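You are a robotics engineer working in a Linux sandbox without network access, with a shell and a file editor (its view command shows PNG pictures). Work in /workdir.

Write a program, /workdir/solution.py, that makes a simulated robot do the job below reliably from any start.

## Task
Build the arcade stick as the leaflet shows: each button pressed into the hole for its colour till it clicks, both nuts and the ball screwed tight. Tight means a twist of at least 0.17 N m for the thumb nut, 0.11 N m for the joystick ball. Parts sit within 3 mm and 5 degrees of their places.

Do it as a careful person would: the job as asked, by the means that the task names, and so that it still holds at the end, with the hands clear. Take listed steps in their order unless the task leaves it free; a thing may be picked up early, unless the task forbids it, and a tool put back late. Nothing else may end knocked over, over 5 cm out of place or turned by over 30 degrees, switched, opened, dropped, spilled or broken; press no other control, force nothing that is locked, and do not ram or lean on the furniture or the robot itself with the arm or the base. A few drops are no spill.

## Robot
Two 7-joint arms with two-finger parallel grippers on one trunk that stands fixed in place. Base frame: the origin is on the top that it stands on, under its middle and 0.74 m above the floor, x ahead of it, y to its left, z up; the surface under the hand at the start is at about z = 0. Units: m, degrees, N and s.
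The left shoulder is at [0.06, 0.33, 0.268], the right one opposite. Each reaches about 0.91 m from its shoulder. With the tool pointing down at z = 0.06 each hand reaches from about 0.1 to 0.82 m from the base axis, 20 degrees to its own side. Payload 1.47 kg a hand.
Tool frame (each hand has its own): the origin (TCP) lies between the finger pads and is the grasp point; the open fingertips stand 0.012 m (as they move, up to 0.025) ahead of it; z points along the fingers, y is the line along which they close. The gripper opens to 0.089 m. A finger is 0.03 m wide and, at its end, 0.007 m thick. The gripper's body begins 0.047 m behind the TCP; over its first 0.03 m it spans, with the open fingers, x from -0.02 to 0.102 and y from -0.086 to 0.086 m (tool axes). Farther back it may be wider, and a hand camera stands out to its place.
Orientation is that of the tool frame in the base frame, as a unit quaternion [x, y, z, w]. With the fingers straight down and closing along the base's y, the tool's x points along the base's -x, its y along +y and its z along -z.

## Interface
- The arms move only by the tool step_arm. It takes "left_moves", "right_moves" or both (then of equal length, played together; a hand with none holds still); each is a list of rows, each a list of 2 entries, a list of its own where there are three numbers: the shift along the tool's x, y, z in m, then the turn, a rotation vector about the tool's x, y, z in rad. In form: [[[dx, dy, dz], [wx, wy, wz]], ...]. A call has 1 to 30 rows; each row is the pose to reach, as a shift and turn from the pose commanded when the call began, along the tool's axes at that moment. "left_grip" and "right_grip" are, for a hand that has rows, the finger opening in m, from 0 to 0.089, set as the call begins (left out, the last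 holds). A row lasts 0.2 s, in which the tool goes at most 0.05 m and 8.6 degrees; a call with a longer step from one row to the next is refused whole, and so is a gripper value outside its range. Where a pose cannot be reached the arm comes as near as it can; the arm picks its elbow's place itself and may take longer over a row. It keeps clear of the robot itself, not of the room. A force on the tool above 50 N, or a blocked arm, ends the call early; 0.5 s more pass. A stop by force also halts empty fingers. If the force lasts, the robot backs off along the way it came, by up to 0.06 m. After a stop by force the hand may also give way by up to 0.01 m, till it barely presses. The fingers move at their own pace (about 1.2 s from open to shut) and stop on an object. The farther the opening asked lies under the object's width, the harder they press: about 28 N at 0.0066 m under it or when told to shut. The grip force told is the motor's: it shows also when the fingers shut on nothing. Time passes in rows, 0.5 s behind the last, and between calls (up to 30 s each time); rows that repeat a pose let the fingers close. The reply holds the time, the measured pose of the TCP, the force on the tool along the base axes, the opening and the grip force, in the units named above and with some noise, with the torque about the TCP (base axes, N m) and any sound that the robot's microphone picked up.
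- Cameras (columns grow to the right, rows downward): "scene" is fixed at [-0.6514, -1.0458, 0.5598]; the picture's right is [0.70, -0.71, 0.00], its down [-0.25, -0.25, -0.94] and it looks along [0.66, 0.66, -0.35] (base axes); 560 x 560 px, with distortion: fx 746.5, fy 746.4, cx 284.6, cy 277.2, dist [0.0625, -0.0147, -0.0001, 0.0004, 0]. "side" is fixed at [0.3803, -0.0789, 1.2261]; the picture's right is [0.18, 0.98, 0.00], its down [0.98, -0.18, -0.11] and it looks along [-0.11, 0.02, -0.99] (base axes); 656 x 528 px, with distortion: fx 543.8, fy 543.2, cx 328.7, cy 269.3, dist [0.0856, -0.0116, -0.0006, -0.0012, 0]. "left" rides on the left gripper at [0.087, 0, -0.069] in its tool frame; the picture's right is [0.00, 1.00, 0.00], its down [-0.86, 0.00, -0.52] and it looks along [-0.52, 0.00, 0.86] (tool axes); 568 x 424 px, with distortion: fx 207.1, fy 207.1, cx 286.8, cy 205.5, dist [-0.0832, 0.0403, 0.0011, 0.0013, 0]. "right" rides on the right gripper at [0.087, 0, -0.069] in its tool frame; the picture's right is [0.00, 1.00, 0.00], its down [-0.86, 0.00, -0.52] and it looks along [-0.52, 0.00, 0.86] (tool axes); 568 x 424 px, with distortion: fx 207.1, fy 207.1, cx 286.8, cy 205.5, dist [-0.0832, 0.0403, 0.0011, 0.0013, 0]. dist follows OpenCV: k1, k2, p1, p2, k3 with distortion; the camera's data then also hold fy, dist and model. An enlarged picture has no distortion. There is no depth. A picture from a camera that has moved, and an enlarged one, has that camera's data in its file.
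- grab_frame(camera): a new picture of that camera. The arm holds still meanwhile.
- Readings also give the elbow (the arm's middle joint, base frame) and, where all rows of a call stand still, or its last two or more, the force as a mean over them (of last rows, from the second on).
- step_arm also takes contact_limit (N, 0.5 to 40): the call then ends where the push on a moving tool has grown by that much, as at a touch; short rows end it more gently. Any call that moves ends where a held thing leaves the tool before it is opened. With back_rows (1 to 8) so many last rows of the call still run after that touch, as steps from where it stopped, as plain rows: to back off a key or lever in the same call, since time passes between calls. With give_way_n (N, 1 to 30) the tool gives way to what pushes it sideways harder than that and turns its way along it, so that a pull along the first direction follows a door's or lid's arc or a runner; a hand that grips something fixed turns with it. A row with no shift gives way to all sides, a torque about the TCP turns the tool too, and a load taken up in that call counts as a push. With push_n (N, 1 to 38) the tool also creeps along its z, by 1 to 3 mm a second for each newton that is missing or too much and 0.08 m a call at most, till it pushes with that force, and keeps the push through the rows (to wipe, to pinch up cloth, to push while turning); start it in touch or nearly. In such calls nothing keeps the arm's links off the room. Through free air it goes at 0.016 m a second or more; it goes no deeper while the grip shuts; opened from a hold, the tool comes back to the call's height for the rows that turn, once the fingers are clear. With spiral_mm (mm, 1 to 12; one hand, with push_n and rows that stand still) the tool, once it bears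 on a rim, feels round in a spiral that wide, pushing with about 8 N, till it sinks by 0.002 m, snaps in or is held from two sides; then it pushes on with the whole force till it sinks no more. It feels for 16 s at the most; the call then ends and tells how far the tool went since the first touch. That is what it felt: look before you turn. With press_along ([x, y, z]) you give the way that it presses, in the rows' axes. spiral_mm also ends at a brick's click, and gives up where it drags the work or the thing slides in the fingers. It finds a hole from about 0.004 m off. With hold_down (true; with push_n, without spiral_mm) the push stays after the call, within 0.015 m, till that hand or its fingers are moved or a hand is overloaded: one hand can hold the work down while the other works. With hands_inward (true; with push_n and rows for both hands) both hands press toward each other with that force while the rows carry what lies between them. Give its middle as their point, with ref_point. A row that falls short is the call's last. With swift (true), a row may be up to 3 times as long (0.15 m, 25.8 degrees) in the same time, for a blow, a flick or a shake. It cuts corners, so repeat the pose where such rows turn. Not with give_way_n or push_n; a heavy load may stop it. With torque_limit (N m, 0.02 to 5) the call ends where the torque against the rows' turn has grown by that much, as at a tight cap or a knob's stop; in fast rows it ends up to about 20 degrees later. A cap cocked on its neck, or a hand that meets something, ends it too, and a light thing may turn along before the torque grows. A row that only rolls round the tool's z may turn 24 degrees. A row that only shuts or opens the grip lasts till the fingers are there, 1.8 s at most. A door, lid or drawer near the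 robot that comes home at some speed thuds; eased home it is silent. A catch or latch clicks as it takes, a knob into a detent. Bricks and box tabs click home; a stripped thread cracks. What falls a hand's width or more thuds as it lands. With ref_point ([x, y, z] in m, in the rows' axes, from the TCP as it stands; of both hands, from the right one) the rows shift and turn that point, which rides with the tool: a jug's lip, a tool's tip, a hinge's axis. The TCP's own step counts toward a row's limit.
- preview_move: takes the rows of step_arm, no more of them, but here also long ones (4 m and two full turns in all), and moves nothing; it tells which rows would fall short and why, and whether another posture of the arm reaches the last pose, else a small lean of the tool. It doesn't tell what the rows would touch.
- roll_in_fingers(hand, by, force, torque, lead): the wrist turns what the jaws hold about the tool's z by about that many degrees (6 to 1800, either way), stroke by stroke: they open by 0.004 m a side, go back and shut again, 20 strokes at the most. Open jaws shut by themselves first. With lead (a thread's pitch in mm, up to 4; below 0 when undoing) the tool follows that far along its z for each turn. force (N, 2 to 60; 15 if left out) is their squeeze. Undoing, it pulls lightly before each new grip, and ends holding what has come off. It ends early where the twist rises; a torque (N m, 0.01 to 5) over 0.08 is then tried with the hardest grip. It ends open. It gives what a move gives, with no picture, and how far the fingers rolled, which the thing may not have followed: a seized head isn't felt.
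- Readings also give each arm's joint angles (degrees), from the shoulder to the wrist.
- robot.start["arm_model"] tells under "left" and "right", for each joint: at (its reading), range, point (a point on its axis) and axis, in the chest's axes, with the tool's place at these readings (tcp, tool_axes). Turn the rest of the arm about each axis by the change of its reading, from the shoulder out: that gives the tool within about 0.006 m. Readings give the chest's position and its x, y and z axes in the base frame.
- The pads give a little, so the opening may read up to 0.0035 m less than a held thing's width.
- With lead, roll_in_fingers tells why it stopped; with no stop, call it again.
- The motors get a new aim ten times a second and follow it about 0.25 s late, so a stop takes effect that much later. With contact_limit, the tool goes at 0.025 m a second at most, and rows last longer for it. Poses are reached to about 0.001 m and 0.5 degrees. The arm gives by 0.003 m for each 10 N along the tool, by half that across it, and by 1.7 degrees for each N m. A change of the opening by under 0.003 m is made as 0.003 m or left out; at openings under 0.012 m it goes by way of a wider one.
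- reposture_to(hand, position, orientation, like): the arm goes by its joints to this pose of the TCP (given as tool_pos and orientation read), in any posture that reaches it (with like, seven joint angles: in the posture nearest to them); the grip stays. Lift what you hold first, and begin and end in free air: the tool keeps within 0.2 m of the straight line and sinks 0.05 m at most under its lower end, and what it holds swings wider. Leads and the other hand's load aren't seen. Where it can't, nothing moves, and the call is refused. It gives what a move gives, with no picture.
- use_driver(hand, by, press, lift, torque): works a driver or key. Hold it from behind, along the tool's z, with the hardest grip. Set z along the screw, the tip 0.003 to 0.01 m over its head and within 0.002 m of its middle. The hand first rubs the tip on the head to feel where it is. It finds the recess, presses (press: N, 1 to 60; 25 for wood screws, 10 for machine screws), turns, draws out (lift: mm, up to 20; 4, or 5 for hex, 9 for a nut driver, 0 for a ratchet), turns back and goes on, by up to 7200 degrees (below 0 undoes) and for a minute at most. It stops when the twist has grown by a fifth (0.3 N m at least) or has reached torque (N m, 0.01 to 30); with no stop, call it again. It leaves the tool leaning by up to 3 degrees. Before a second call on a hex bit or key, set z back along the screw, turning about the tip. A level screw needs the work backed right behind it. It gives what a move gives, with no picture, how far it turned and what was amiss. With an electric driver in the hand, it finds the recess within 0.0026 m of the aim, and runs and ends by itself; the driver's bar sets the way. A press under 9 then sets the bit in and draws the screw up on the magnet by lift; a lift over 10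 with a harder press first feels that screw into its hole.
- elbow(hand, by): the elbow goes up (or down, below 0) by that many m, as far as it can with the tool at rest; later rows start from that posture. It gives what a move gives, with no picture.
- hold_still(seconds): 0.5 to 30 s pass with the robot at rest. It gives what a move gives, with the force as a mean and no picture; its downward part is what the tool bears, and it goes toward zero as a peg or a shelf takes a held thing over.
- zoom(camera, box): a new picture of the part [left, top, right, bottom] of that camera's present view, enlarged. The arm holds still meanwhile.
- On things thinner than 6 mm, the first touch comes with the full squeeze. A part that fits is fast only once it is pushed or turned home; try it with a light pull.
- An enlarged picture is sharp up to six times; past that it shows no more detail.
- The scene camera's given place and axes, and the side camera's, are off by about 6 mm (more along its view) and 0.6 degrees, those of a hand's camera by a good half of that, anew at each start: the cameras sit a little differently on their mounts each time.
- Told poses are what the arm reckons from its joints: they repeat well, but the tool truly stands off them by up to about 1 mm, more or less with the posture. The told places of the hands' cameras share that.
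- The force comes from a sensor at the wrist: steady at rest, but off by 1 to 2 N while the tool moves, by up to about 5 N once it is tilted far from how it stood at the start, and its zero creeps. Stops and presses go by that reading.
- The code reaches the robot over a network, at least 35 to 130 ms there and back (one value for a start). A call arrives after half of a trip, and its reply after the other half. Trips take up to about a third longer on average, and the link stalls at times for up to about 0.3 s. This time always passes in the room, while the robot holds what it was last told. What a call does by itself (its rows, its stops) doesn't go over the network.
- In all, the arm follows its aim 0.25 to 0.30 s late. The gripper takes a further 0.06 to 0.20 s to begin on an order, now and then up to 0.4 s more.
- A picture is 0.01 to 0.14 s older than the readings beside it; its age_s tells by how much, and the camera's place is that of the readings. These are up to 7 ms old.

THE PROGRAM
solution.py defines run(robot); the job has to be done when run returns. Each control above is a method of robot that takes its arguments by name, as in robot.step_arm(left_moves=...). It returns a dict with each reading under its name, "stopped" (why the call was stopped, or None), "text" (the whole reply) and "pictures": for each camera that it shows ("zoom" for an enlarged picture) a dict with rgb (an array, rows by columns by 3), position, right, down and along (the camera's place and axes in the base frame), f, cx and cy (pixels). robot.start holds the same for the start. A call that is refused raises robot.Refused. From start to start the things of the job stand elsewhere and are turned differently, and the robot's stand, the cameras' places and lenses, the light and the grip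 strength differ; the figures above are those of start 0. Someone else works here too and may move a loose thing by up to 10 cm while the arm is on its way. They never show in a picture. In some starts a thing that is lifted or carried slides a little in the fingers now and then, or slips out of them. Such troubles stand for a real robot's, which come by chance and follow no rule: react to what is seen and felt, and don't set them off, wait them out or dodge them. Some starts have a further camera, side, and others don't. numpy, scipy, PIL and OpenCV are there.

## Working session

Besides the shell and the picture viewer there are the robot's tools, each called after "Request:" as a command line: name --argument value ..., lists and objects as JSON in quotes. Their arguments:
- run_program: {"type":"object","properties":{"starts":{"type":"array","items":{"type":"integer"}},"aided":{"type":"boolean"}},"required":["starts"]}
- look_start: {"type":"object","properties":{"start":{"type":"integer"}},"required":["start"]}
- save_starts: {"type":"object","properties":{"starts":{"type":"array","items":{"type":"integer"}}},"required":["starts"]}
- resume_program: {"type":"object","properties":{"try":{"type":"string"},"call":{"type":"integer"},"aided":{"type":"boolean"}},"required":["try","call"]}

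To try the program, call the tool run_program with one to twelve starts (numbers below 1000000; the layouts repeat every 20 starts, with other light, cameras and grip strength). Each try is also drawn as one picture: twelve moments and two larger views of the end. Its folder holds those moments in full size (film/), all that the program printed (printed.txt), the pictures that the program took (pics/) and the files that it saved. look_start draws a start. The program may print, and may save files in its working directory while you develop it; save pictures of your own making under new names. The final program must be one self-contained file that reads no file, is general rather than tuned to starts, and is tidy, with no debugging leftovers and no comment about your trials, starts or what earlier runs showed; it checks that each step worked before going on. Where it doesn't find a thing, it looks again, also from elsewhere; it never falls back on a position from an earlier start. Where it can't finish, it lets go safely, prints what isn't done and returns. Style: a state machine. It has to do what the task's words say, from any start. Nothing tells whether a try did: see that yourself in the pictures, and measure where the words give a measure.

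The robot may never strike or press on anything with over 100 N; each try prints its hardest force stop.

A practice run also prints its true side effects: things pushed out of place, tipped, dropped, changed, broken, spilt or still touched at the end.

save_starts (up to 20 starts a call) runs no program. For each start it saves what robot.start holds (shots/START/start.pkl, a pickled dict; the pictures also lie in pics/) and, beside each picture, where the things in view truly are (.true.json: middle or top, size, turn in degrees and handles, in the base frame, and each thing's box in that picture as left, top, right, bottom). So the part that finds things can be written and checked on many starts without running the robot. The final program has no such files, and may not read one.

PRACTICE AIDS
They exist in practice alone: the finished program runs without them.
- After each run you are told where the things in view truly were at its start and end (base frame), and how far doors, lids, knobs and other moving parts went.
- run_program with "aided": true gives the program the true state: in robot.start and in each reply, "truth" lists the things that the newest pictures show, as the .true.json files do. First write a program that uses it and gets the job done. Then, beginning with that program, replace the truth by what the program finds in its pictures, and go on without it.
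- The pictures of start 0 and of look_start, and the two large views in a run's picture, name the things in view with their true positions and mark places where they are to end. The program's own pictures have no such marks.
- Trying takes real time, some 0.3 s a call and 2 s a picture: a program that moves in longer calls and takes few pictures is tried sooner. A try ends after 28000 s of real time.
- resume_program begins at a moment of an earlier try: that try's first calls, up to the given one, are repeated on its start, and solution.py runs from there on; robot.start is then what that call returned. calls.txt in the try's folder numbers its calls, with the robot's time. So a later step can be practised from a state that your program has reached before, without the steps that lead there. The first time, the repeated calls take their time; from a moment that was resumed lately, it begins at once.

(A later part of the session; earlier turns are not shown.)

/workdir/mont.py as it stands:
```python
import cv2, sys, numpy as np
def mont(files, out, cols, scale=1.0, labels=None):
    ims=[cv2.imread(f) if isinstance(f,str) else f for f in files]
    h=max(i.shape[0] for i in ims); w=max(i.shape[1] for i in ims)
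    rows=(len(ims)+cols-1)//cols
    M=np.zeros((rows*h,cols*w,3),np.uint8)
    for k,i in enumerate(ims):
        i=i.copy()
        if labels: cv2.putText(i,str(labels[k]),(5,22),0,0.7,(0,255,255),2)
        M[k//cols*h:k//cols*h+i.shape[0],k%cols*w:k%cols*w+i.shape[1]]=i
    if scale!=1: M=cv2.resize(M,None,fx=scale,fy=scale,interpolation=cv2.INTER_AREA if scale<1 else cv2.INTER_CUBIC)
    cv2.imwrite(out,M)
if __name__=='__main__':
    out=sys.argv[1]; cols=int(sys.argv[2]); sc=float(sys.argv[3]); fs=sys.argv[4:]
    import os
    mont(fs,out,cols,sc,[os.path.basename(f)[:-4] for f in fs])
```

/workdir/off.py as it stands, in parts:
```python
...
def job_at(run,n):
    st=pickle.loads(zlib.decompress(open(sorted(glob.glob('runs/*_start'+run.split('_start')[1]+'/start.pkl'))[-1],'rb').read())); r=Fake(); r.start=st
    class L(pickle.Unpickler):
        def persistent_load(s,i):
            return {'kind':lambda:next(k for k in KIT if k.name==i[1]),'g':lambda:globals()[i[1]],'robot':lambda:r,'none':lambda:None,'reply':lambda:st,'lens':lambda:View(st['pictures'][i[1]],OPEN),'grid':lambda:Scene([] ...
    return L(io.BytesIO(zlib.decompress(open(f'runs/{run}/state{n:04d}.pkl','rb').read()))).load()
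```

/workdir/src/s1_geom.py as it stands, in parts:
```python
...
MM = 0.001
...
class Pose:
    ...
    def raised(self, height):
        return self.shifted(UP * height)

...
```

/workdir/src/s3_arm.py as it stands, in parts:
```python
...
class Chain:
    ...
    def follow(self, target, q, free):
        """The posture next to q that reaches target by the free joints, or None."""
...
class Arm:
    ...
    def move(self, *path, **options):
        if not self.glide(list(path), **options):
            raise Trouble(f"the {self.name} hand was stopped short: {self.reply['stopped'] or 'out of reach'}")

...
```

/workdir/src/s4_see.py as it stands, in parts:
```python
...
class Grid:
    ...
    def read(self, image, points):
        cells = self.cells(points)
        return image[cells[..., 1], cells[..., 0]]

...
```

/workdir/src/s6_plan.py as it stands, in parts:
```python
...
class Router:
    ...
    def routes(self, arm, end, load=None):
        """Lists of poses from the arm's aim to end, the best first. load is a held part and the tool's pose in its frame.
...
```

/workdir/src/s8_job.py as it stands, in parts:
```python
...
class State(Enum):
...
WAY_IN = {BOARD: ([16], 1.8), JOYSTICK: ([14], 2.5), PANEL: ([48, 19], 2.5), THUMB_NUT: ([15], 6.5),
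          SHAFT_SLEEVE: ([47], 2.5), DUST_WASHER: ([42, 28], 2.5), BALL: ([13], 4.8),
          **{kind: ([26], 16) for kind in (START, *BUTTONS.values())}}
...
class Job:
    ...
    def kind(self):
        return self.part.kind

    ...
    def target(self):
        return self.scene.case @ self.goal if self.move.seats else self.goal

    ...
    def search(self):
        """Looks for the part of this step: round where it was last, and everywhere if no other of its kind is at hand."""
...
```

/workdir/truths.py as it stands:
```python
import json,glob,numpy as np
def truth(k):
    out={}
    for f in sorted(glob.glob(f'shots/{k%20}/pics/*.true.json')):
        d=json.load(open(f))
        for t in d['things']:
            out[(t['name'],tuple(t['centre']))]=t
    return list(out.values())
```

```bash
cd /workdir && sed -n 283,314p src/s1_geom.py; cat > t5.py <<'EOF'
exec(open('off.py').read())
import sys
def carries(run):
    L=open(f'runs/{run}/log.txt').read().split('\n'); q={}
    for i,l in enumerate(L):
        m=re.match(r'#(\d+) \d+s \w+ ([lr]) .*? q (\S+)',l)
        if m: q[m[2]]=np.array(m[3].split(','),float)
        m=re.match(r'== CARRY after #(\d+)',l)
        if m:
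            rest=[]
            for l2 in L[i+1:]:
                if l2.startswith('=='): break
                rest.append(l2)
            yield int(m[1]),dict(q),rest
def predict(chain,path,q):
    worst=np.zeros(3); worst[2]=99
    for pose in path:
        new=chain.follow(pose,q,np.ones(7))
        if new is None: return None,worst
        worst=np.array([max(worst[0],abs(new-q).max()),max(worst[1],np.max(np.maximum(chain.limits[:,0]-new,new-chain.limits[:,1]))),min(worst[2],abs(new[5]))]); q=new
    return q,worst
if __name__=='__main__':
  for run in sys.argv[1:]:
    for n,q,rest in carries(run):
        try: job=job_at(run,n)
        except Exception as e: continue
        if job.state is not State.CARRY: continue
        arm=job.arm; arm.reply=dict(arm.reply); arm.reply[f'{arm.name}_width']=job.move.grasp.width
        h=(WAY_IN[job.kind][0][0] if job.move.seats else 14)*MM
        path=job.pilot.router.routes(arm,(job.target@job.grip).raised(h),(job.part,job.grip))[0]
        p,w=predict(arm.chain,path,q[arm.name[0]])
        real=[re.search(r' q (\S+)',l)[1] for l in rest if ' q ' in l]
        flag='PREV' if any('fall short' in l for l in rest) else ''
        print(n,job.kind.name[:8],arm.name[0],'pred',None if p is None else ','.join(f'{v:.0f}' for v in p),w.round(0),'real',real[-1] if real else None,flag,'repo' if any('repo' in l for l in rest) else '')
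EOF
python3 t5.py 034_start86 034_start89
```

```text
FINGER_THICKNESS = 7 * MM
CAMERA_IN_TOOL = Pose([0.087, 0, -0.069], np.array([[0, 1, 0], [-0.8565, 0, -0.5161], [-0.5161, 0, 0.8565]]).T)


def fingertips(opening):
    """How far the fingertips stand ahead of the TCP: they swing on links 55 mm long."""
    return np.sqrt(0.055 ** 2 - (opening / 2 - 0.009) ** 2) - 0.030


def gripper_solids(opening):
    """What may hide things from the hand's own camera, in the tool frame."""
    tip = fingertips(opening)
    solids = [Box(0, 0, 0.078, 0.112, -0.2, -0.041)]
    for side in (1, -1):
        solids.append(Box(0, side * (opening / 2 + 4.7 * MM), FINGER_WIDTH + 3 * MM, 9 * MM, -0.05, tip + 1.2 * MM))
        solids.append(Box(0, side * (opening / 2 + 9 * MM), 20 * MM, 14 * MM, -0.05, tip - 5 * MM))
        solids.append(Box(0, side * (opening / 2 + 22 * MM), 30 * MM, 48 * MM, -0.08, tip - 35 * MM))
    return solids


def gripper_skin(opening):
    """Points on the fingers, their links, the body, the camera and the wrist, in the tool frame."""
    tip = fingertips(opening)
    solids = [Box(0, 0, 0.078, 0.112, -0.12, -0.047, (4, 5)), Box(0.081, 0, 0.042, 0.096, -0.08, -0.047, (3, 7)),
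              Box(0.05, 0, 0.07, 0.04, -0.055, -0.047, (5, 2)), Cylinder(0, 0, 0.1, -0.2, -0.13, 10)]
    for side in (1, -1):
        solids.append(Box(0, side * (opening / 2 + 3.5 * MM), 31 * MM, 7 * MM, tip - 38 * MM, tip, (6, 2)))
        solids.append(Box(0, side * (opening / 2 + 11 * MM), 18 * MM, 8 * MM, tip - 38 * MM, tip - 12 * MM, (3, 1)))
        solids.append(Box(0, side * (opening / 2 + 22 * MM), 28 * MM, 44 * MM, tip - 50 * MM, tip - 38 * MM, (3, 4)))
    return np.concatenate([solid.skin() for solid in solids])


100 board l pred 35,-23,10,172,7,31,-142 [ 8.  0. 31.] real 42,-23,-0,172,0,31,-138 PREV repo
130 joystick l pred 1,-50,23,183,24,47,90 [10.  2. 27.] real 43,-57,-47,181,-48,57,134 PREV repo
176 panel l pred -117,47,109,164,-4,58,-111 [ 6.  0. 58.] real -117,48,109,164,-5,58,-110  
216 thumb nu l pred 28,-36,-31,169,-25,45,95 [ 6.  0. 25.] real 28,-35,-31,169,-25,45,95  
283 thumb nu l pred 53,-25,12,165,8,40,72 [20.  0. 27.] real 52,-25,13,165,8,40,72  
354 start bu l pred 38,-33,-19,167,-14,45,17 [12.  0. 29.] real 58,4,-4,145,1,31,9  
397 start bu l pred -0,47,-25,120,-285,106,190 [ 14. 118.  20.] real -79,81,52,118,-161,-38,45  
402 start bu l pred None [14. 28. 38.] real -78,79,50,118,-157,-38,41 PREV 
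408 start bu l pred -59,88,47,89,-161,-66,45 [ 8.  0. 38.] real -76,78,49,118,-154,-39,37  
437 start bu l pred 41,24,-2,128,-52,68,152 [27.  0. 28.] real 40,24,-1,128,-52,68,152  
462 start bu l pred 16,-32,7,168,5,44,3 [ 7.  0. 29.] real 13,-32,10,168,7,44,1  
495 orange b l pred 36,-43,-6,174,-6,50,5 [ 7.  0. 29.] real 37,-43,-7,174,-6,50,5  
531 teal but l pred 46,-35,-11,169,-8,46,-2 [ 7.  0. 29.] real 46,-34,-11,168,-9,46,-2  
564 white bu r pred 65,17,2,116,-1,47,-8 [ 5.  0. 29.] real 66,17,0,116,-0,46,-8  
600 purple b r pred 48,12,18,125,-5,44,-6 [ 5.  0. 29.] real 47,12,19,125,-6,45,-6  
630 teal but l pred 81,-3,1,153,5,59,5 [10.  0. 57.] real 80,-3,3,153,5,60,5  
654 teal but l pred 72,-73,-43,178,-43,75,-108 [ 8.  1. 35.] real 82,-82,-52,176,-52,84,-100  
681 purple b l pred 57,-47,-18,174,-16,52,70 [10.  0. 31.] real 56,-46,-16,174,-15,52,69  
716 orange b l pred 47,-37,4,171,3,47,-43 [ 7.  0. 31.] real 47,-38,3,171,2,47,-42  
749 white bu l pred 46,-30,11,166,8,44,-40 [ 7.  0. 30.] real 46,-30,12,166,9,44,-40  
776 sleeve l pred 35,-72,-27,177,-26,74,-117 [ 9.  0. 27.] real 36,-71,-27,177,-26,74,-116  
801 washer l pred 22,-67,-14,181,-14,66,-128 [ 9.  0. 27.] real 22,-67,-14,180,-13,66,-129  
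830 ball l pred 19,-68,-8,180,-8,68,93 [10.  0. 24.] real 18,-68,-8,180,-8,68,93  
98 board r pred 13,-25,-5,174,-3,31,12 [ 7.  0. 30.] real 13,-25,-4,174,-3,31,12  
125 joystick r pred 35,-17,0,166,1,31,-56 [ 8.  0. 30.] real 35,-17,0,166,2,31,-56  
167 panel l pred 47,30,13,106,59,41,-111 [ 7.  0. 40.] real 47,30,13,106,59,41,-111  
206 thumb nu r pred -2,-9,36,149,8,38,-92 [ 6.  0. 25.] real 1,-9,33,149,8,38,-92  
279 thumb nu r pred 0,-62,-22,182,-23,60,-60 [ 9.  1. 23.] real 5,-63,-30,181,-30,62,-55  
366 start bu r pred 16,-20,6,159,3,41,-11 [10.  0. 30.] real 17,-20,5,159,3,41,-10  
396 orange b r pred 6,-34,18,168,14,46,-19 [10.  0. 30.] real 5,-34,19,168,14,46,-19  
432 teal but r pred 28,-33,-18,167,-14,46,67 [10.  0. 29.] real 28,-33,-18,167,-14,46,67  
461 white bu r pred -12,-36,19,169,15,47,-83 [12.  0. 29.] real -11,-36,18,169,14,46,-82  
494 purple b r pred 11,-37,-19,170,-15,47,-54 [14.  0. 45.] real 10,-37,-18,170,-15,47,-55  
586 teal but r pred -76,4,17,145,-0,61,2 [ 6.  0. 55.] real -73,4,14,145,0,61,2  
612 teal but r pred 7,-49,24,175,22,54,-5 [ 9.  0. 30.] real -32,-19,9,168,6,30,1  
635 teal but r pred 15,-47,13,175,12,52,2 [13.  0. 29.] real 16,-47,12,175,12,52,2  
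758 purple b r pred 57,-4,9,154,13,58,12 [ 5.  0. 58.] real 58,-4,8,154,13,58,12  
780 purple b r pred 27,-48,-16,175,-15,53,11 [10.  0. 34.] real 40,-44,-12,172,-10,52,12  
802 purple b r pred 22,-47,-9,175,-8,52,6 [ 4.  0. 51.] real 21,-47,-9,175,-8,52,6  
831 orange b r pred -49,0,2,150,-1,60,-1 [ 5.  0. 56.] real -48,0,1,149,-1,60,-1  
855 orange b r pred 6,-49,-2,177,-2,53,-84 [ 7.  0. 30.] real 6,-50,-2,177,-2,53,-84  
885 white bu r pred 67,-27,-58,154,148,-47,-53 [17.  0. 33.] real 70,-29,-59,154,145,-48,-50  
911 sleeve r pred 13,-36,25,163,18,51,-7 [12.  0. 26.] real 12,-36,26,163,20,52,-8  
936 washer r pred 18,-32,21,165,15,47,-4 [12.  0. 22.] real 18,-32,21,165,15,47,-4  
966 ball r pred 29,-32,8,164,6,48,-87 [ 9.  0. 24.] real 36,-32,-0,164,0,47,-83 PREV repo
```

```bash
cd /workdir && wc -l src/* && cat src/s8_job.py
```

```text
   481 src/s1_geom.py
   275 src/s2_models.py
   237 src/s3_arm.py
   274 src/s4_see.py
   109 src/s5_scene.py
   261 src/s6_plan.py
   205 src/s7_pilot.py
   512 src/s8_job.py
  2354 total


# ---------------------------------------------------------------- the job

class State(Enum):
    PREPARE = auto()
    CALIBRATE = auto()
    SURVEY = auto()
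    CHOOSE = auto()
    SEARCH = auto()
    FIND_BORE = auto()
    APPROACH = auto()
    LOCATE = auto()
    PICK = auto()
    CARRY = auto()
    SET_DOWN = auto()
    ALIGN = auto()
    INSERT = auto()
    LOWER = auto()
    PRESS = auto()
    THREAD = auto()
    TIGHTEN = auto()
    COME_BACK = auto()
    CHECK = auto()
    RECOVER = auto()
    STOP = auto()
    DONE = auto()


# Heights of a part's foot over its seat in mm: for each look on its way in, and once it has entered.
WAY_IN = {BOARD: ([16], 1.8), JOYSTICK: ([14], 2.5), PANEL: ([48, 19], 2.5), THUMB_NUT: ([15], 6.5),
          SHAFT_SLEEVE: ([47], 2.5), DUST_WASHER: ([42, 28], 2.5), BALL: ([13], 4.8),
          **{kind: ([26], 16) for kind in (START, *BUTTONS.values())}}
# What is tried, in mm along the panel's x and y and in degrees, till it goes over both studs.
PANEL_SHIFTS = [(0, 0, 0), (0, 0.8, 0), (0, -0.8, 0), (0.8, 0, 0), (-0.8, 0, 0), (0, 0, 0.3), (0, 0, -0.3)]
PATIENCE = 10


class Job:
    """The state machine. Each state is a method that returns the next state; any Trouble leads to RECOVER."""

    def __init__(self, robot):
        self.arms = [Arm(robot, name) for name in ("left", "right")]
        self.scene = Scene([arm.base for arm in self.arms])
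        self.planner = Planner(self.arms, self.scene)
        self.pilot = Pilot(self.planner)
        self.scout = Scout(self.pilot)
        self.state, self.interrupted = State.PREPARE, None
        self.troubles = 0
        self.steps = []
        self.part = self.move = None
        self.grip = None  # the tool's pose in the frame of the held part
        self.goal = None  # where that part is to go; in the case's frame if it is a seat
        self.tries = self.detours = 0  # in this grip: at the seat, and to another place
        self.last_seen = None  # where the part of this step was last
        self.panel_rest = None  # where the panel lay
        self.ball_is_askew = False

    def run(self):
        while self.state is not State.DONE:
            try:
                self.state = getattr(self, self.state.name.lower())()
            except Trouble as trouble:
                print(f"{self.state.name}: {trouble}")
                if self.state not in (State.RECOVER, State.COME_BACK):
                    self.interrupted = self.state
                self.state = State.RECOVER

    @property
    def arm(self):
        return self.move.arm

    @property
    def kind(self):
        return self.part.kind

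    @property
    def step(self):
        return self.steps[len(self.scene.seated)]

    @property
    def held(self):
        """The pose of the part in the hand."""
        return self.arm.tool @ self.grip.inverse()

    @property
    def holds(self):
        """Whether the fingers are shut on the part, and not on something else."""
        return self.arm.holds and abs(self.arm.width - self.move.grasp.width) < 4 * MM

    @property
    def target(self):
        return self.scene.case @ self.goal if self.move.seats else self.goal

    @property
    def height(self):
        """Of the held part over its target."""
        return self.held.p[2] - self.target.p[2]

    # ------------------------------------------------------------ getting to know the table

    def prepare(self):
        for arm in self.arms:
            azimuth, radius, _ = arm.bearing(arm.aim)
            arm.move(Pose(arm.polar(azimuth, min(radius, 0.38), LOOKOUT_Z).p, arm.aim.R))
        for arm, side in zip(self.arms, (1, -1)):
            for azimuth in (-65, -35, -80, -10):
                if self.pilot.visit(arm, arm.polar(side * azimuth, 0.36, LOOKOUT_Z, 0, 22)):
                    self.scene.case = find_case(arm.look())
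                    if self.scene.case is not None:
                        return State.CALIBRATE
        raise Trouble("the case is not in sight")

    def calibrate(self):
        """Each camera's offset and colour cast, from views all round the case."""
        for arm in self.arms:
            azimuth, radius, _ = arm.bearing(self.scene.case)
            radius = np.clip(radius, 0.27, 0.56)
            while gap(arm.polar(azimuth, radius, 0).p, self.planner.other(arm).base) < 0.28:
                radius -= 0.02
            views = []
            for turn, z in ((0, 0.24), (120, 0.24), (60, 0.15), (-60, 0.15), (-120, 0.24), (90, 0.2), (-90, 0.2)):
                lookout = arm.polar(azimuth, radius, z, turn)
                if len(views) < 5 + self.troubles and self.pilot.visit(arm, lookout, at_once=bool(views)):
                    views.append(arm.look())
            arm.mount, self.scene.case = measure_mount(views, self.scene.case)
            arm.gains = table_gains(views, self.scene.case)
        self.scene.erase(self.scene.case, [CASE])
        return State.SURVEY

    def survey(self):
        for arm in self.arms[::-1]:
            for lookout in self.scout.lookouts(arm):
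                if self.pilot.visit(arm, lookout):
                    self.scout.look(arm)
        if self.scout.hues is None and not self.scout.search(lambda: self.scout.hues, self.scene.case.p):
            print("The leaflet's colour plan can't be read.")
            return State.STOP
        self.steps = leaflet_steps(self.scout.hues)
        return State.CHOOSE

    def search(self):
        """Looks for the part of this step: round where it was last, and everywhere if no other of its kind is at hand."""
        kind, scout = self.step.kind, self.scout
        scout.lost, scout.dismissed = kind, []
        if self.last_seen is not None:
            scout.search_round(Part(kind, self.scene.case @ self.step.pose), self.last_seen)
        if not self.candidates() and not scout.search(self.candidates, self.scene.case.p if self.last_seen is None else self.last_seen):
            print(f"No {kind.name} is to be found.")
            return State.STOP
        return State.FIND_BORE if kind is BALL else State.CHOOSE

    def find_bore(self):
        """A ball that hides its bore counts as upright; if that has proved wrong, it is given a quarter turn."""
        ball = self.candidates()[0]
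        if not self.scout.find_bore(ball) and self.ball_is_askew:
            ball.pose = Pose(ball.pose(2 * BALL_CENTRE), tipped(0, 180))
        self.ball_is_askew = False
        return State.CHOOSE

    # ------------------------------------------------------------ fetching a part

    def choose(self):
        if len(self.scene.seated) == len(self.steps):
            return State.STOP
        parts, seat = self.candidates(), self.scene.case @ self.step.pose
        if not parts:
            return State.SEARCH
        if self.step.kind in LAID_IN and self.sits(parts[0].pose, self.step.kind, seat):
            self.scene.loose.remove(parts[0])
            return self.next_step()
        parts = [part for part in parts if self.scene.over_case(part.pose.p)] or parts
        hides_its_seat = self.step.kind is PANEL and self.scene.over_case(parts[0].pose.p)
        plans = [(self.planner.plan(part, self.panel_rest if hides_its_seat else seat, not hides_its_seat), part) for part in parts]
        plans = [(move, part) for move, part in plans if move is not None]
        if not plans:
            self.scene.loose = [part for part in self.scene.loose if part not in parts]
            self.last_seen, self.planner.failed = parts[0].pose.p, []
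            raise Trouble(f"no grip brings the {self.step.kind.name} to its seat")
        self.move, self.part = min(plans, key=lambda plan: plan[0].cost)
        self.part.pose, self.last_seen = self.move.start, self.move.start.p
        self.goal = self.scene.case.inverse() @ self.move.goal if self.move.seats else self.move.goal
        return State.APPROACH

    def approach(self):
        arm, grasp = self.arm, self.move.grasp
        if self.kind is PANEL and self.move.seats:
            self.panel_rest = self.part.pose
            self.sight_studs()
        height = (60 if self.kind is PANEL else 90) * MM
        self.pilot.travel(arm, self.part.pose @ grasp.tool, height, grasp.swing, opening=grasp.opening)
        return State.LOCATE

    def locate(self):
        """Looks round, and measures the part from two heights."""
        kind, part = self.kind, self.part
        self.scout.look(self.arm)
        blockers = self.scene.assembly() if self.scene.over_case(part.pose.p) else ()
        views = [self.close_up(part.pose, 20 * MM)]
        guesses = either_way(part.pose) if kind in (BOARD, PANEL) else [part.pose]
        fit = best_fit(kind.model, guesses, views, lying_freedom(kind, part.pose), 6 * MM, blockers)
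        if fit.support > 0.5 and difference(fit.pose, part.pose)[1] > 90:
            part.pose = fit.pose
            return State.CHOOSE
        if fit.support > 0.5:
            self.arm.move((fit.pose @ self.move.grasp.tool).raised((25 if kind is PANEL else 35) * MM), contact_limit=8)
            views.append(self.close_up(fit.pose, 12 * MM))
            fit = fit_model(kind.model, fit.pose, views, lying_freedom(kind, part.pose), 2.5 * MM, blockers)
        self.scene.loose = [other for other in self.scene.loose if other is not part]
        if fit.support <= 0.5:
            raise Trouble(f"the {kind.name} is not where it was")
        part.pose = fit.pose
        return State.PICK

    def pick(self):
        arm, grasp = self.arm, self.move.grasp
        tool = self.part.pose @ grasp.tool
        if not arm.feel(tool, 6) and difference(arm.tool, tool)[0] > 2 * MM:
            raise Trouble(f"the fingers met something on their way to the {self.kind.name}")
        arm.grip(grasp.shut)
        if not arm.holds or abs(arm.width - grasp.width) > 6 * MM:
            raise Trouble(f"the fingers did not close on the {self.kind.name} as meant")
        if not arm.feel(arm.aim.raised((7 if self.kind in SMALL_KINDS else 12) * MM), 12):
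            raise Trouble(f"the {self.kind.name} does not come up")
        self.grip, self.tries, self.detours, grasp.width = grasp.tool, 0, 0, arm.width
        self.measure_grip([self.close_up(self.held, 12 * MM)])
        return State.CARRY

    def carry(self):
        height = WAY_IN[self.kind][0][0] if self.move.seats else 14
        self.pilot.travel(self.arm, self.target @ self.grip, height * MM, self.move.grasp.swing, (self.part, self.grip))
        return State.ALIGN if self.move.seats else State.SET_DOWN

    def set_down(self):
        self.arm.feel((self.target @ self.grip).raised(-8 * MM), 4)
        self.expect_hold()
        self.last_seen = self.held(self.kind.middle)
        self.let_go()
        return State.SEARCH

    # ------------------------------------------------------------ putting it in

    def align(self):
        """Measures the seat and the part in the hand, and centres the one over the other."""
        for height in WAY_IN[self.kind][0]:
            self.arm.move((self.target @ self.grip).raised(height * MM), speed=0.05)
            self.expect_hold()
            if self.kind is PANEL:
                self.measure_grip(self.stud_views(self.held))
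            else:
                views = [self.arm.look(), self.arm.zoom(np.vstack([self.held(self.kind.skin), self.target.p]), 20 * MM)]
                self.measure_grip(views[1:])
                self.measure_case(views)
            if gap(self.held.p, self.target.p) > 6 * MM:
                return State.CARRY
            self.arm.move((self.target @ self.grip).raised((height - 2) * MM), speed=0.03)
        return State.LOWER if self.kind is PANEL else State.INSERT

    def lower(self):
        """A stud that misses its hole tips the panel in the fingers; each such touch weakens the grip."""
        arm, firm = self.arm, self.arm.width
        for x, y, yaw in PANEL_SHIFTS:
            if self.sinks(self.target @ flat(x * MM, y * MM, 0, yaw) @ self.grip):
                arm.feel(arm.aim.raised(-14 * MM), 4)
                break
            if not self.holds or arm.width < firm - 2 * MM:
                break
        return State.CHECK

    def insert(self):
        arm, entered = self.arm, WAY_IN[self.kind][1] * MM
        self.tries += 1
        arm.clicks = 0
        arm.feel((self.target @ self.grip).raised(-4 * MM), 5)
        self.expect_hold()
        if self.height > entered and self.kind in SMALL_KINDS:
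            arm.push([arm.aim] * 3, 8, spiral_mm=2.5)
            self.expect_hold()
        if self.height > entered:
            raise Trouble(f"the {self.kind.name} stands {self.height / MM:.1f} mm over its seat")
        return State.CHECK if self.kind in LAID_IN else State.THREAD if self.kind in TIGHT else State.PRESS

    def press(self):
        for force in (14, 22, 30, 38, 38):
            if not self.arm.clicks:
                self.arm.push([self.arm.aim] * 8, force, give_way_n=3)
        if not self.arm.clicks and not self.is_fast():
            raise Trouble(f"the {self.kind.name} does not click")
        return State.CHECK

    def thread(self):
        """Turns the part under a light push, stroke by stroke, till its thread has caught."""
        arm = self.arm
        for _ in range(4):
            if not arm.holds:
                self.turn_back(look=True)
                arm.grip(0)
                self.expect_hold()
            axis = Pose([self.grip.inverse().p[0], 0, 0])
            arm.push([arm.aim @ axis @ flat(0, 0, 0, turn) @ axis.inverse() for turn in range(8, THREAD_STROKE + 1, 8)], 4)
            if self.is_fast():
                return State.TIGHTEN
            arm.feel(arm.aim.raised(-12 * MM), 3)
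            arm.grip(self.move.grasp.width + 10 * MM)
        arm.grip(0)
        raise Trouble(f"the thread of the {self.kind.name} does not catch")

    def tighten(self):
        for stroke in range(24):
            self.turn_back(look=stroke % 3 == 0)
            if self.arm.roll(THREAD_STROKE, TIGHT[self.kind]):
                return State.CHECK
        raise Trouble(f"the {self.kind.name} does not get tight")

    def come_back(self):
        """Leaves a part on its thread and returns to it in a fresh posture."""
        arm, grasp = self.arm, self.move.grasp
        part = flat(*self.target.p[:2], np.clip(self.held.p[2] - self.target.p[2], 0, 5 * MM) + self.target.p[2], self.target.yaw)
        arm.grip(grasp.width + 10 * MM)
        self.pilot.travel(arm, part @ grasp.tool, 35 * MM, opening=grasp.opening)
        self.centre_on(part)
        return self.interrupted

    def check(self):
        """Lets go and sees whether the part sits in its seat; where it doesn't show well, from other sides too."""
        arm, kind = self.arm, self.kind
        self.let_go()
        self.last_seen = self.target.p
        for lookout in [None] + self.scout.lookouts_over(self.target.p, arm):
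            if lookout is None or self.pilot.visit(arm, lookout):
                if lookout is not None and kind is not PANEL:
                    self.measure_case([arm.look()])
                view = self.close_up(self.target, 20 * MM)
                fit = fit_model(kind.model, self.target, [view], lying_freedom(kind, self.target), 4 * MM, self.scene.assembly())
                if fit.support > 0.3 and self.sits(fit.pose, kind, self.target):
                    return self.next_step()
        raise Trouble(f"the {kind.name} does not sit in its seat")

    # ------------------------------------------------------------ when something goes wrong, and the end

    def recover(self):
        self.troubles += 1
        if self.troubles > PATIENCE:
            return State.STOP
        if self.interrupted in (State.PREPARE, State.CALIBRATE):
            return State.PREPARE
        if not self.steps:
            return State.SURVEY
        if self.interrupted in (State.CHOOSE, State.SEARCH, State.FIND_BORE):
            return State.CHOOSE
        arm = self.arm
        if self.grip is None:
            if self.interrupted in (State.APPROACH, State.LOCATE, State.PICK):
                self.planner.failed.append((arm, self.part.pose @ self.move.grasp.tool))
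        elif self.interrupted is State.TIGHTEN or self.interrupted is State.THREAD and not arm.holds:
            return State.COME_BACK
        elif self.holds and self.back_off():
            return self.retreat()
        else:
            self.last_seen, self.grip = self.held(self.kind.middle), None
        if arm.width < self.move.grasp.opening - 5 * MM:
            arm.grip(max(arm.width + 4 * MM, release_opening(self.kind, self.move.grasp)))
        arm.glide([arm.aim.raised(np.clip(0.14 - arm.aim.p[2], 0.005, 0.06))], speed=0.1)
        return State.SEARCH if self.scene.lacks(self.kind) else State.CHOOSE

    def back_off(self):
        """Lifts the held part clear of its seat; tells whether it came up."""
        over_seat = self.move.seats and gap(self.held.p, self.target.p) < 20 * MM
        rise = WAY_IN[self.kind][0][0] * MM - self.height if over_seat else 0.0
        return self.arm.feel(self.arm.aim.raised(max(rise, 6 * MM)), 8) and self.holds

    def retreat(self):
        """With the part still in the hand: tries its seat again, or puts it down for a new grip."""
        arm = self.arm
        at_seat = self.interrupted in (State.INSERT, State.PRESS, State.THREAD)
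        if at_seat and self.tries < 3:
            return State.ALIGN
        self.detours += 1
        if self.detours > 2:
            self.goal = self.held.raised(-self.held.p[2])
            return State.SET_DOWN
        self.ball_is_askew = at_seat and self.kind is BALL
        self.planner.failed.append((arm, self.target @ self.grip))
        rest = self.panel_rest if self.kind is PANEL else self.planner.rest_near(self.part, arm, self.move.grasp)
        self.move, self.goal = replace(self.move, seats=False), rest
        return State.CARRY

    def stop(self):
        for arm in self.arms:
            try:
                if arm.holds:
                    arm.feel(arm.aim.raised(-arm.aim.p[2]), 4)
                    arm.grip(arm.width + 10 * MM)
                self.pilot.park(arm)
            except Trouble as trouble:
                print(f"STOP: {trouble}")
        missing = [step.kind.name for step in self.steps[len(self.scene.seated):]] if self.steps else ["every part"]
        print("Not done: " + ", ".join(missing) if missing else "The arcade stick is built.")
        return State.DONE

    # ------------------------------------------------------------ what several states do

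    def candidates(self):
        return [part for part in self.scene.loose if part.kind is self.step.kind]

    @staticmethod
    def sits(pose, kind, seat):
        """Whether a part at that pose is in its seat."""
        distance, angle = min((difference(pose, same) for same in kind.same_poses(seat)), key=lambda apart: apart[1])
        return distance < 3.5 * MM and (pose.tilt if kind in SMALL_KINDS else angle) < 4

    def next_step(self):
        self.scene.seated.append(self.step)
        self.troubles, self.planner.failed, self.last_seen, self.scout.lost = 0, [], None, None
        return State.CHOOSE

    def close_up(self, pose, margin):
        return self.arm.look() if self.kind is PANEL else self.arm.zoom(pose(self.kind.skin), margin)

    def expect_hold(self):
        if not self.holds:
            raise Trouble(f"the {self.kind.name} has left the fingers")

    def measure_grip(self, views):
        """Where the part sits in the fingers; a round one counts as tilted only if that fits clearly better."""
        self.expect_hold()
        guess, kind = self.held, self.kind
        if kind in SMALL_KINDS:
            guess = self.arm.tool @ Pose(self.grip.p, self.move.grasp.tool.R).inverse()
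            fit = fit_model(kind.model, guess, views, freedom((4, 0.7, 3), (0, 0, 0)), 5 * MM)
            if kind is not BALL:
                tilted = fit_model(kind.model, self.held, views, freedom((4, 0.7, 3), (0, 8, 0)), 5 * MM)
                if difference(tilted.pose, guess)[1] > 3 and tilted.count > 1.15 * fit.count:
                    fit = tilted
        else:
            fit = fit_model(kind.model, guess, views, freedom((4, 4, 4), (3, 3, 3)), 5 * MM)
        if fit.support < 0.4:
            raise Trouble(f"the {kind.name} doesn't sit in the fingers as it should")
        self.grip = fit.pose.inverse() @ self.arm.tool

    def measure_case(self, views):
        """By its rim and floor while it is open, later by the panel; if it has been moved, all round its place."""
        scene = self.scene
        model, level = (panel_model, PANEL_Z * MM) if scene.covered else (case_model, 0.0)
        blockers = [body for body in scene.assembly()[1:] if body[1] is not PANEL.hull]
        blockers += [(self.held, self.kind.hull)] if self.grip is not None else []
        guess = flat(*scene.case.p[:2], level, scene.case.yaw)
        fit = fit_model(model, guess, views, freedom((3, 3, 2), (0, 0, 1)), 4 * MM, blockers)
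        if fit.support < 0.35:
            shifts = itertools.product(np.arange(-0.1, 0.11, 0.02), repeat=2)
            guesses = [guess @ flat(*shift) for shift in shifts]
            fit = best_fit(model, guesses, views[:1], freedom((10, 10, 1), (0, 0, 5)), 12 * MM, blockers)
        if fit.support < 0.35:
            raise Trouble("the case is not where it was")
        scene.case = fit.pose.raised(-level)

    def sight_studs(self):
        """The panel will hide its seat: so that is measured first, from where the hand will hold the panel over it."""
        arm, grasp, scene = self.arm, self.move.grasp, self.scene
        self.pilot.travel(arm, self.target @ grasp.tool, 60 * MM, grasp.swing, opening=grasp.opening)
        self.measure_case([arm.look()])
        arm.move((self.target @ grasp.tool).raised(WAY_IN[PANEL][0][-1] * MM), contact_limit=8)
        fit = fit_model(case_model, scene.case, self.stud_views(self.target), freedom((3, 3, 3), (1, 1, 1)), 2.5 * MM, scene.assembly()[1:])
        if fit.support > 0.5:
            self.goal = scene.case.inverse() @ fit.pose @ self.step.pose

    def sinks(self, seated):
        """Lowers the panel a millimetre at a time; tells whether it gets over the studs' tips without a touch."""
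        arm = self.arm
        arm.move(arm.aim.raised(seated.p[2] + 17 * MM - arm.aim.p[2]), seated.raised(17 * MM), speed=0.02)
        width, load = arm.width, arm.reading("ft_force")[2]
        return all(arm.play([seated.raised(height * MM)] * 3) and abs(arm.width - width) < 0.4 * MM
                   and arm.reading("ft_force")[2] < load + 1.5 for height in range(15, 9, -1))

    def stud_views(self, panel):
        return [self.arm.look()] + [self.arm.zoom(panel(HOLES[at].skin()), 35 * MM) for at in STUDS_AT]

    def is_fast(self):
        """Whether the held part stays in its seat under a light pull."""
        came_off = any(self.arm.feel(self.arm.aim.raised(5 * MM), 4) for _ in range(2))
        self.expect_hold()
        return not came_off

    def turn_back(self, look):
        """Opens the fingers and takes them back for a new stroke."""
        arm = self.arm
        if arm.holds:
            arm.grip(self.move.grasp.width + 10 * MM)
        back = wrap(self.target.yaw - tool_yaw(arm.aim) - 135) + 135
        arm.spin(back)
        if abs(arm.reading("joint angles")[2]) > 35:
            arm.raise_elbow()
        if look:
            self.centre_on(flat(*self.held.p, self.target.yaw))

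    def centre_on(self, guess):
        """Sets the open fingers round the part that stands on its thread."""
        fit = fit_model(self.kind.model, guess, [self.close_up(guess, 12 * MM)], freedom((2, 2, 2), (0, 0, 0)), 4 * MM)
        if fit.support < 0.5:
            self.grip = None
            raise Trouble(f"the {self.kind.name} is not on its thread")
        self.grip = self.move.grasp.tool
        self.arm.feel(fit.pose @ self.grip, 6)

    def let_go(self):
        self.arm.grip(max(self.arm.width, release_opening(self.kind, self.move.grasp)))
        self.grip = None
        self.arm.glide([self.arm.aim.raised((45 if self.kind in SMALL_KINDS else 80) * MM)], speed=0.1)


def run(robot):
    Job(robot).run()
```

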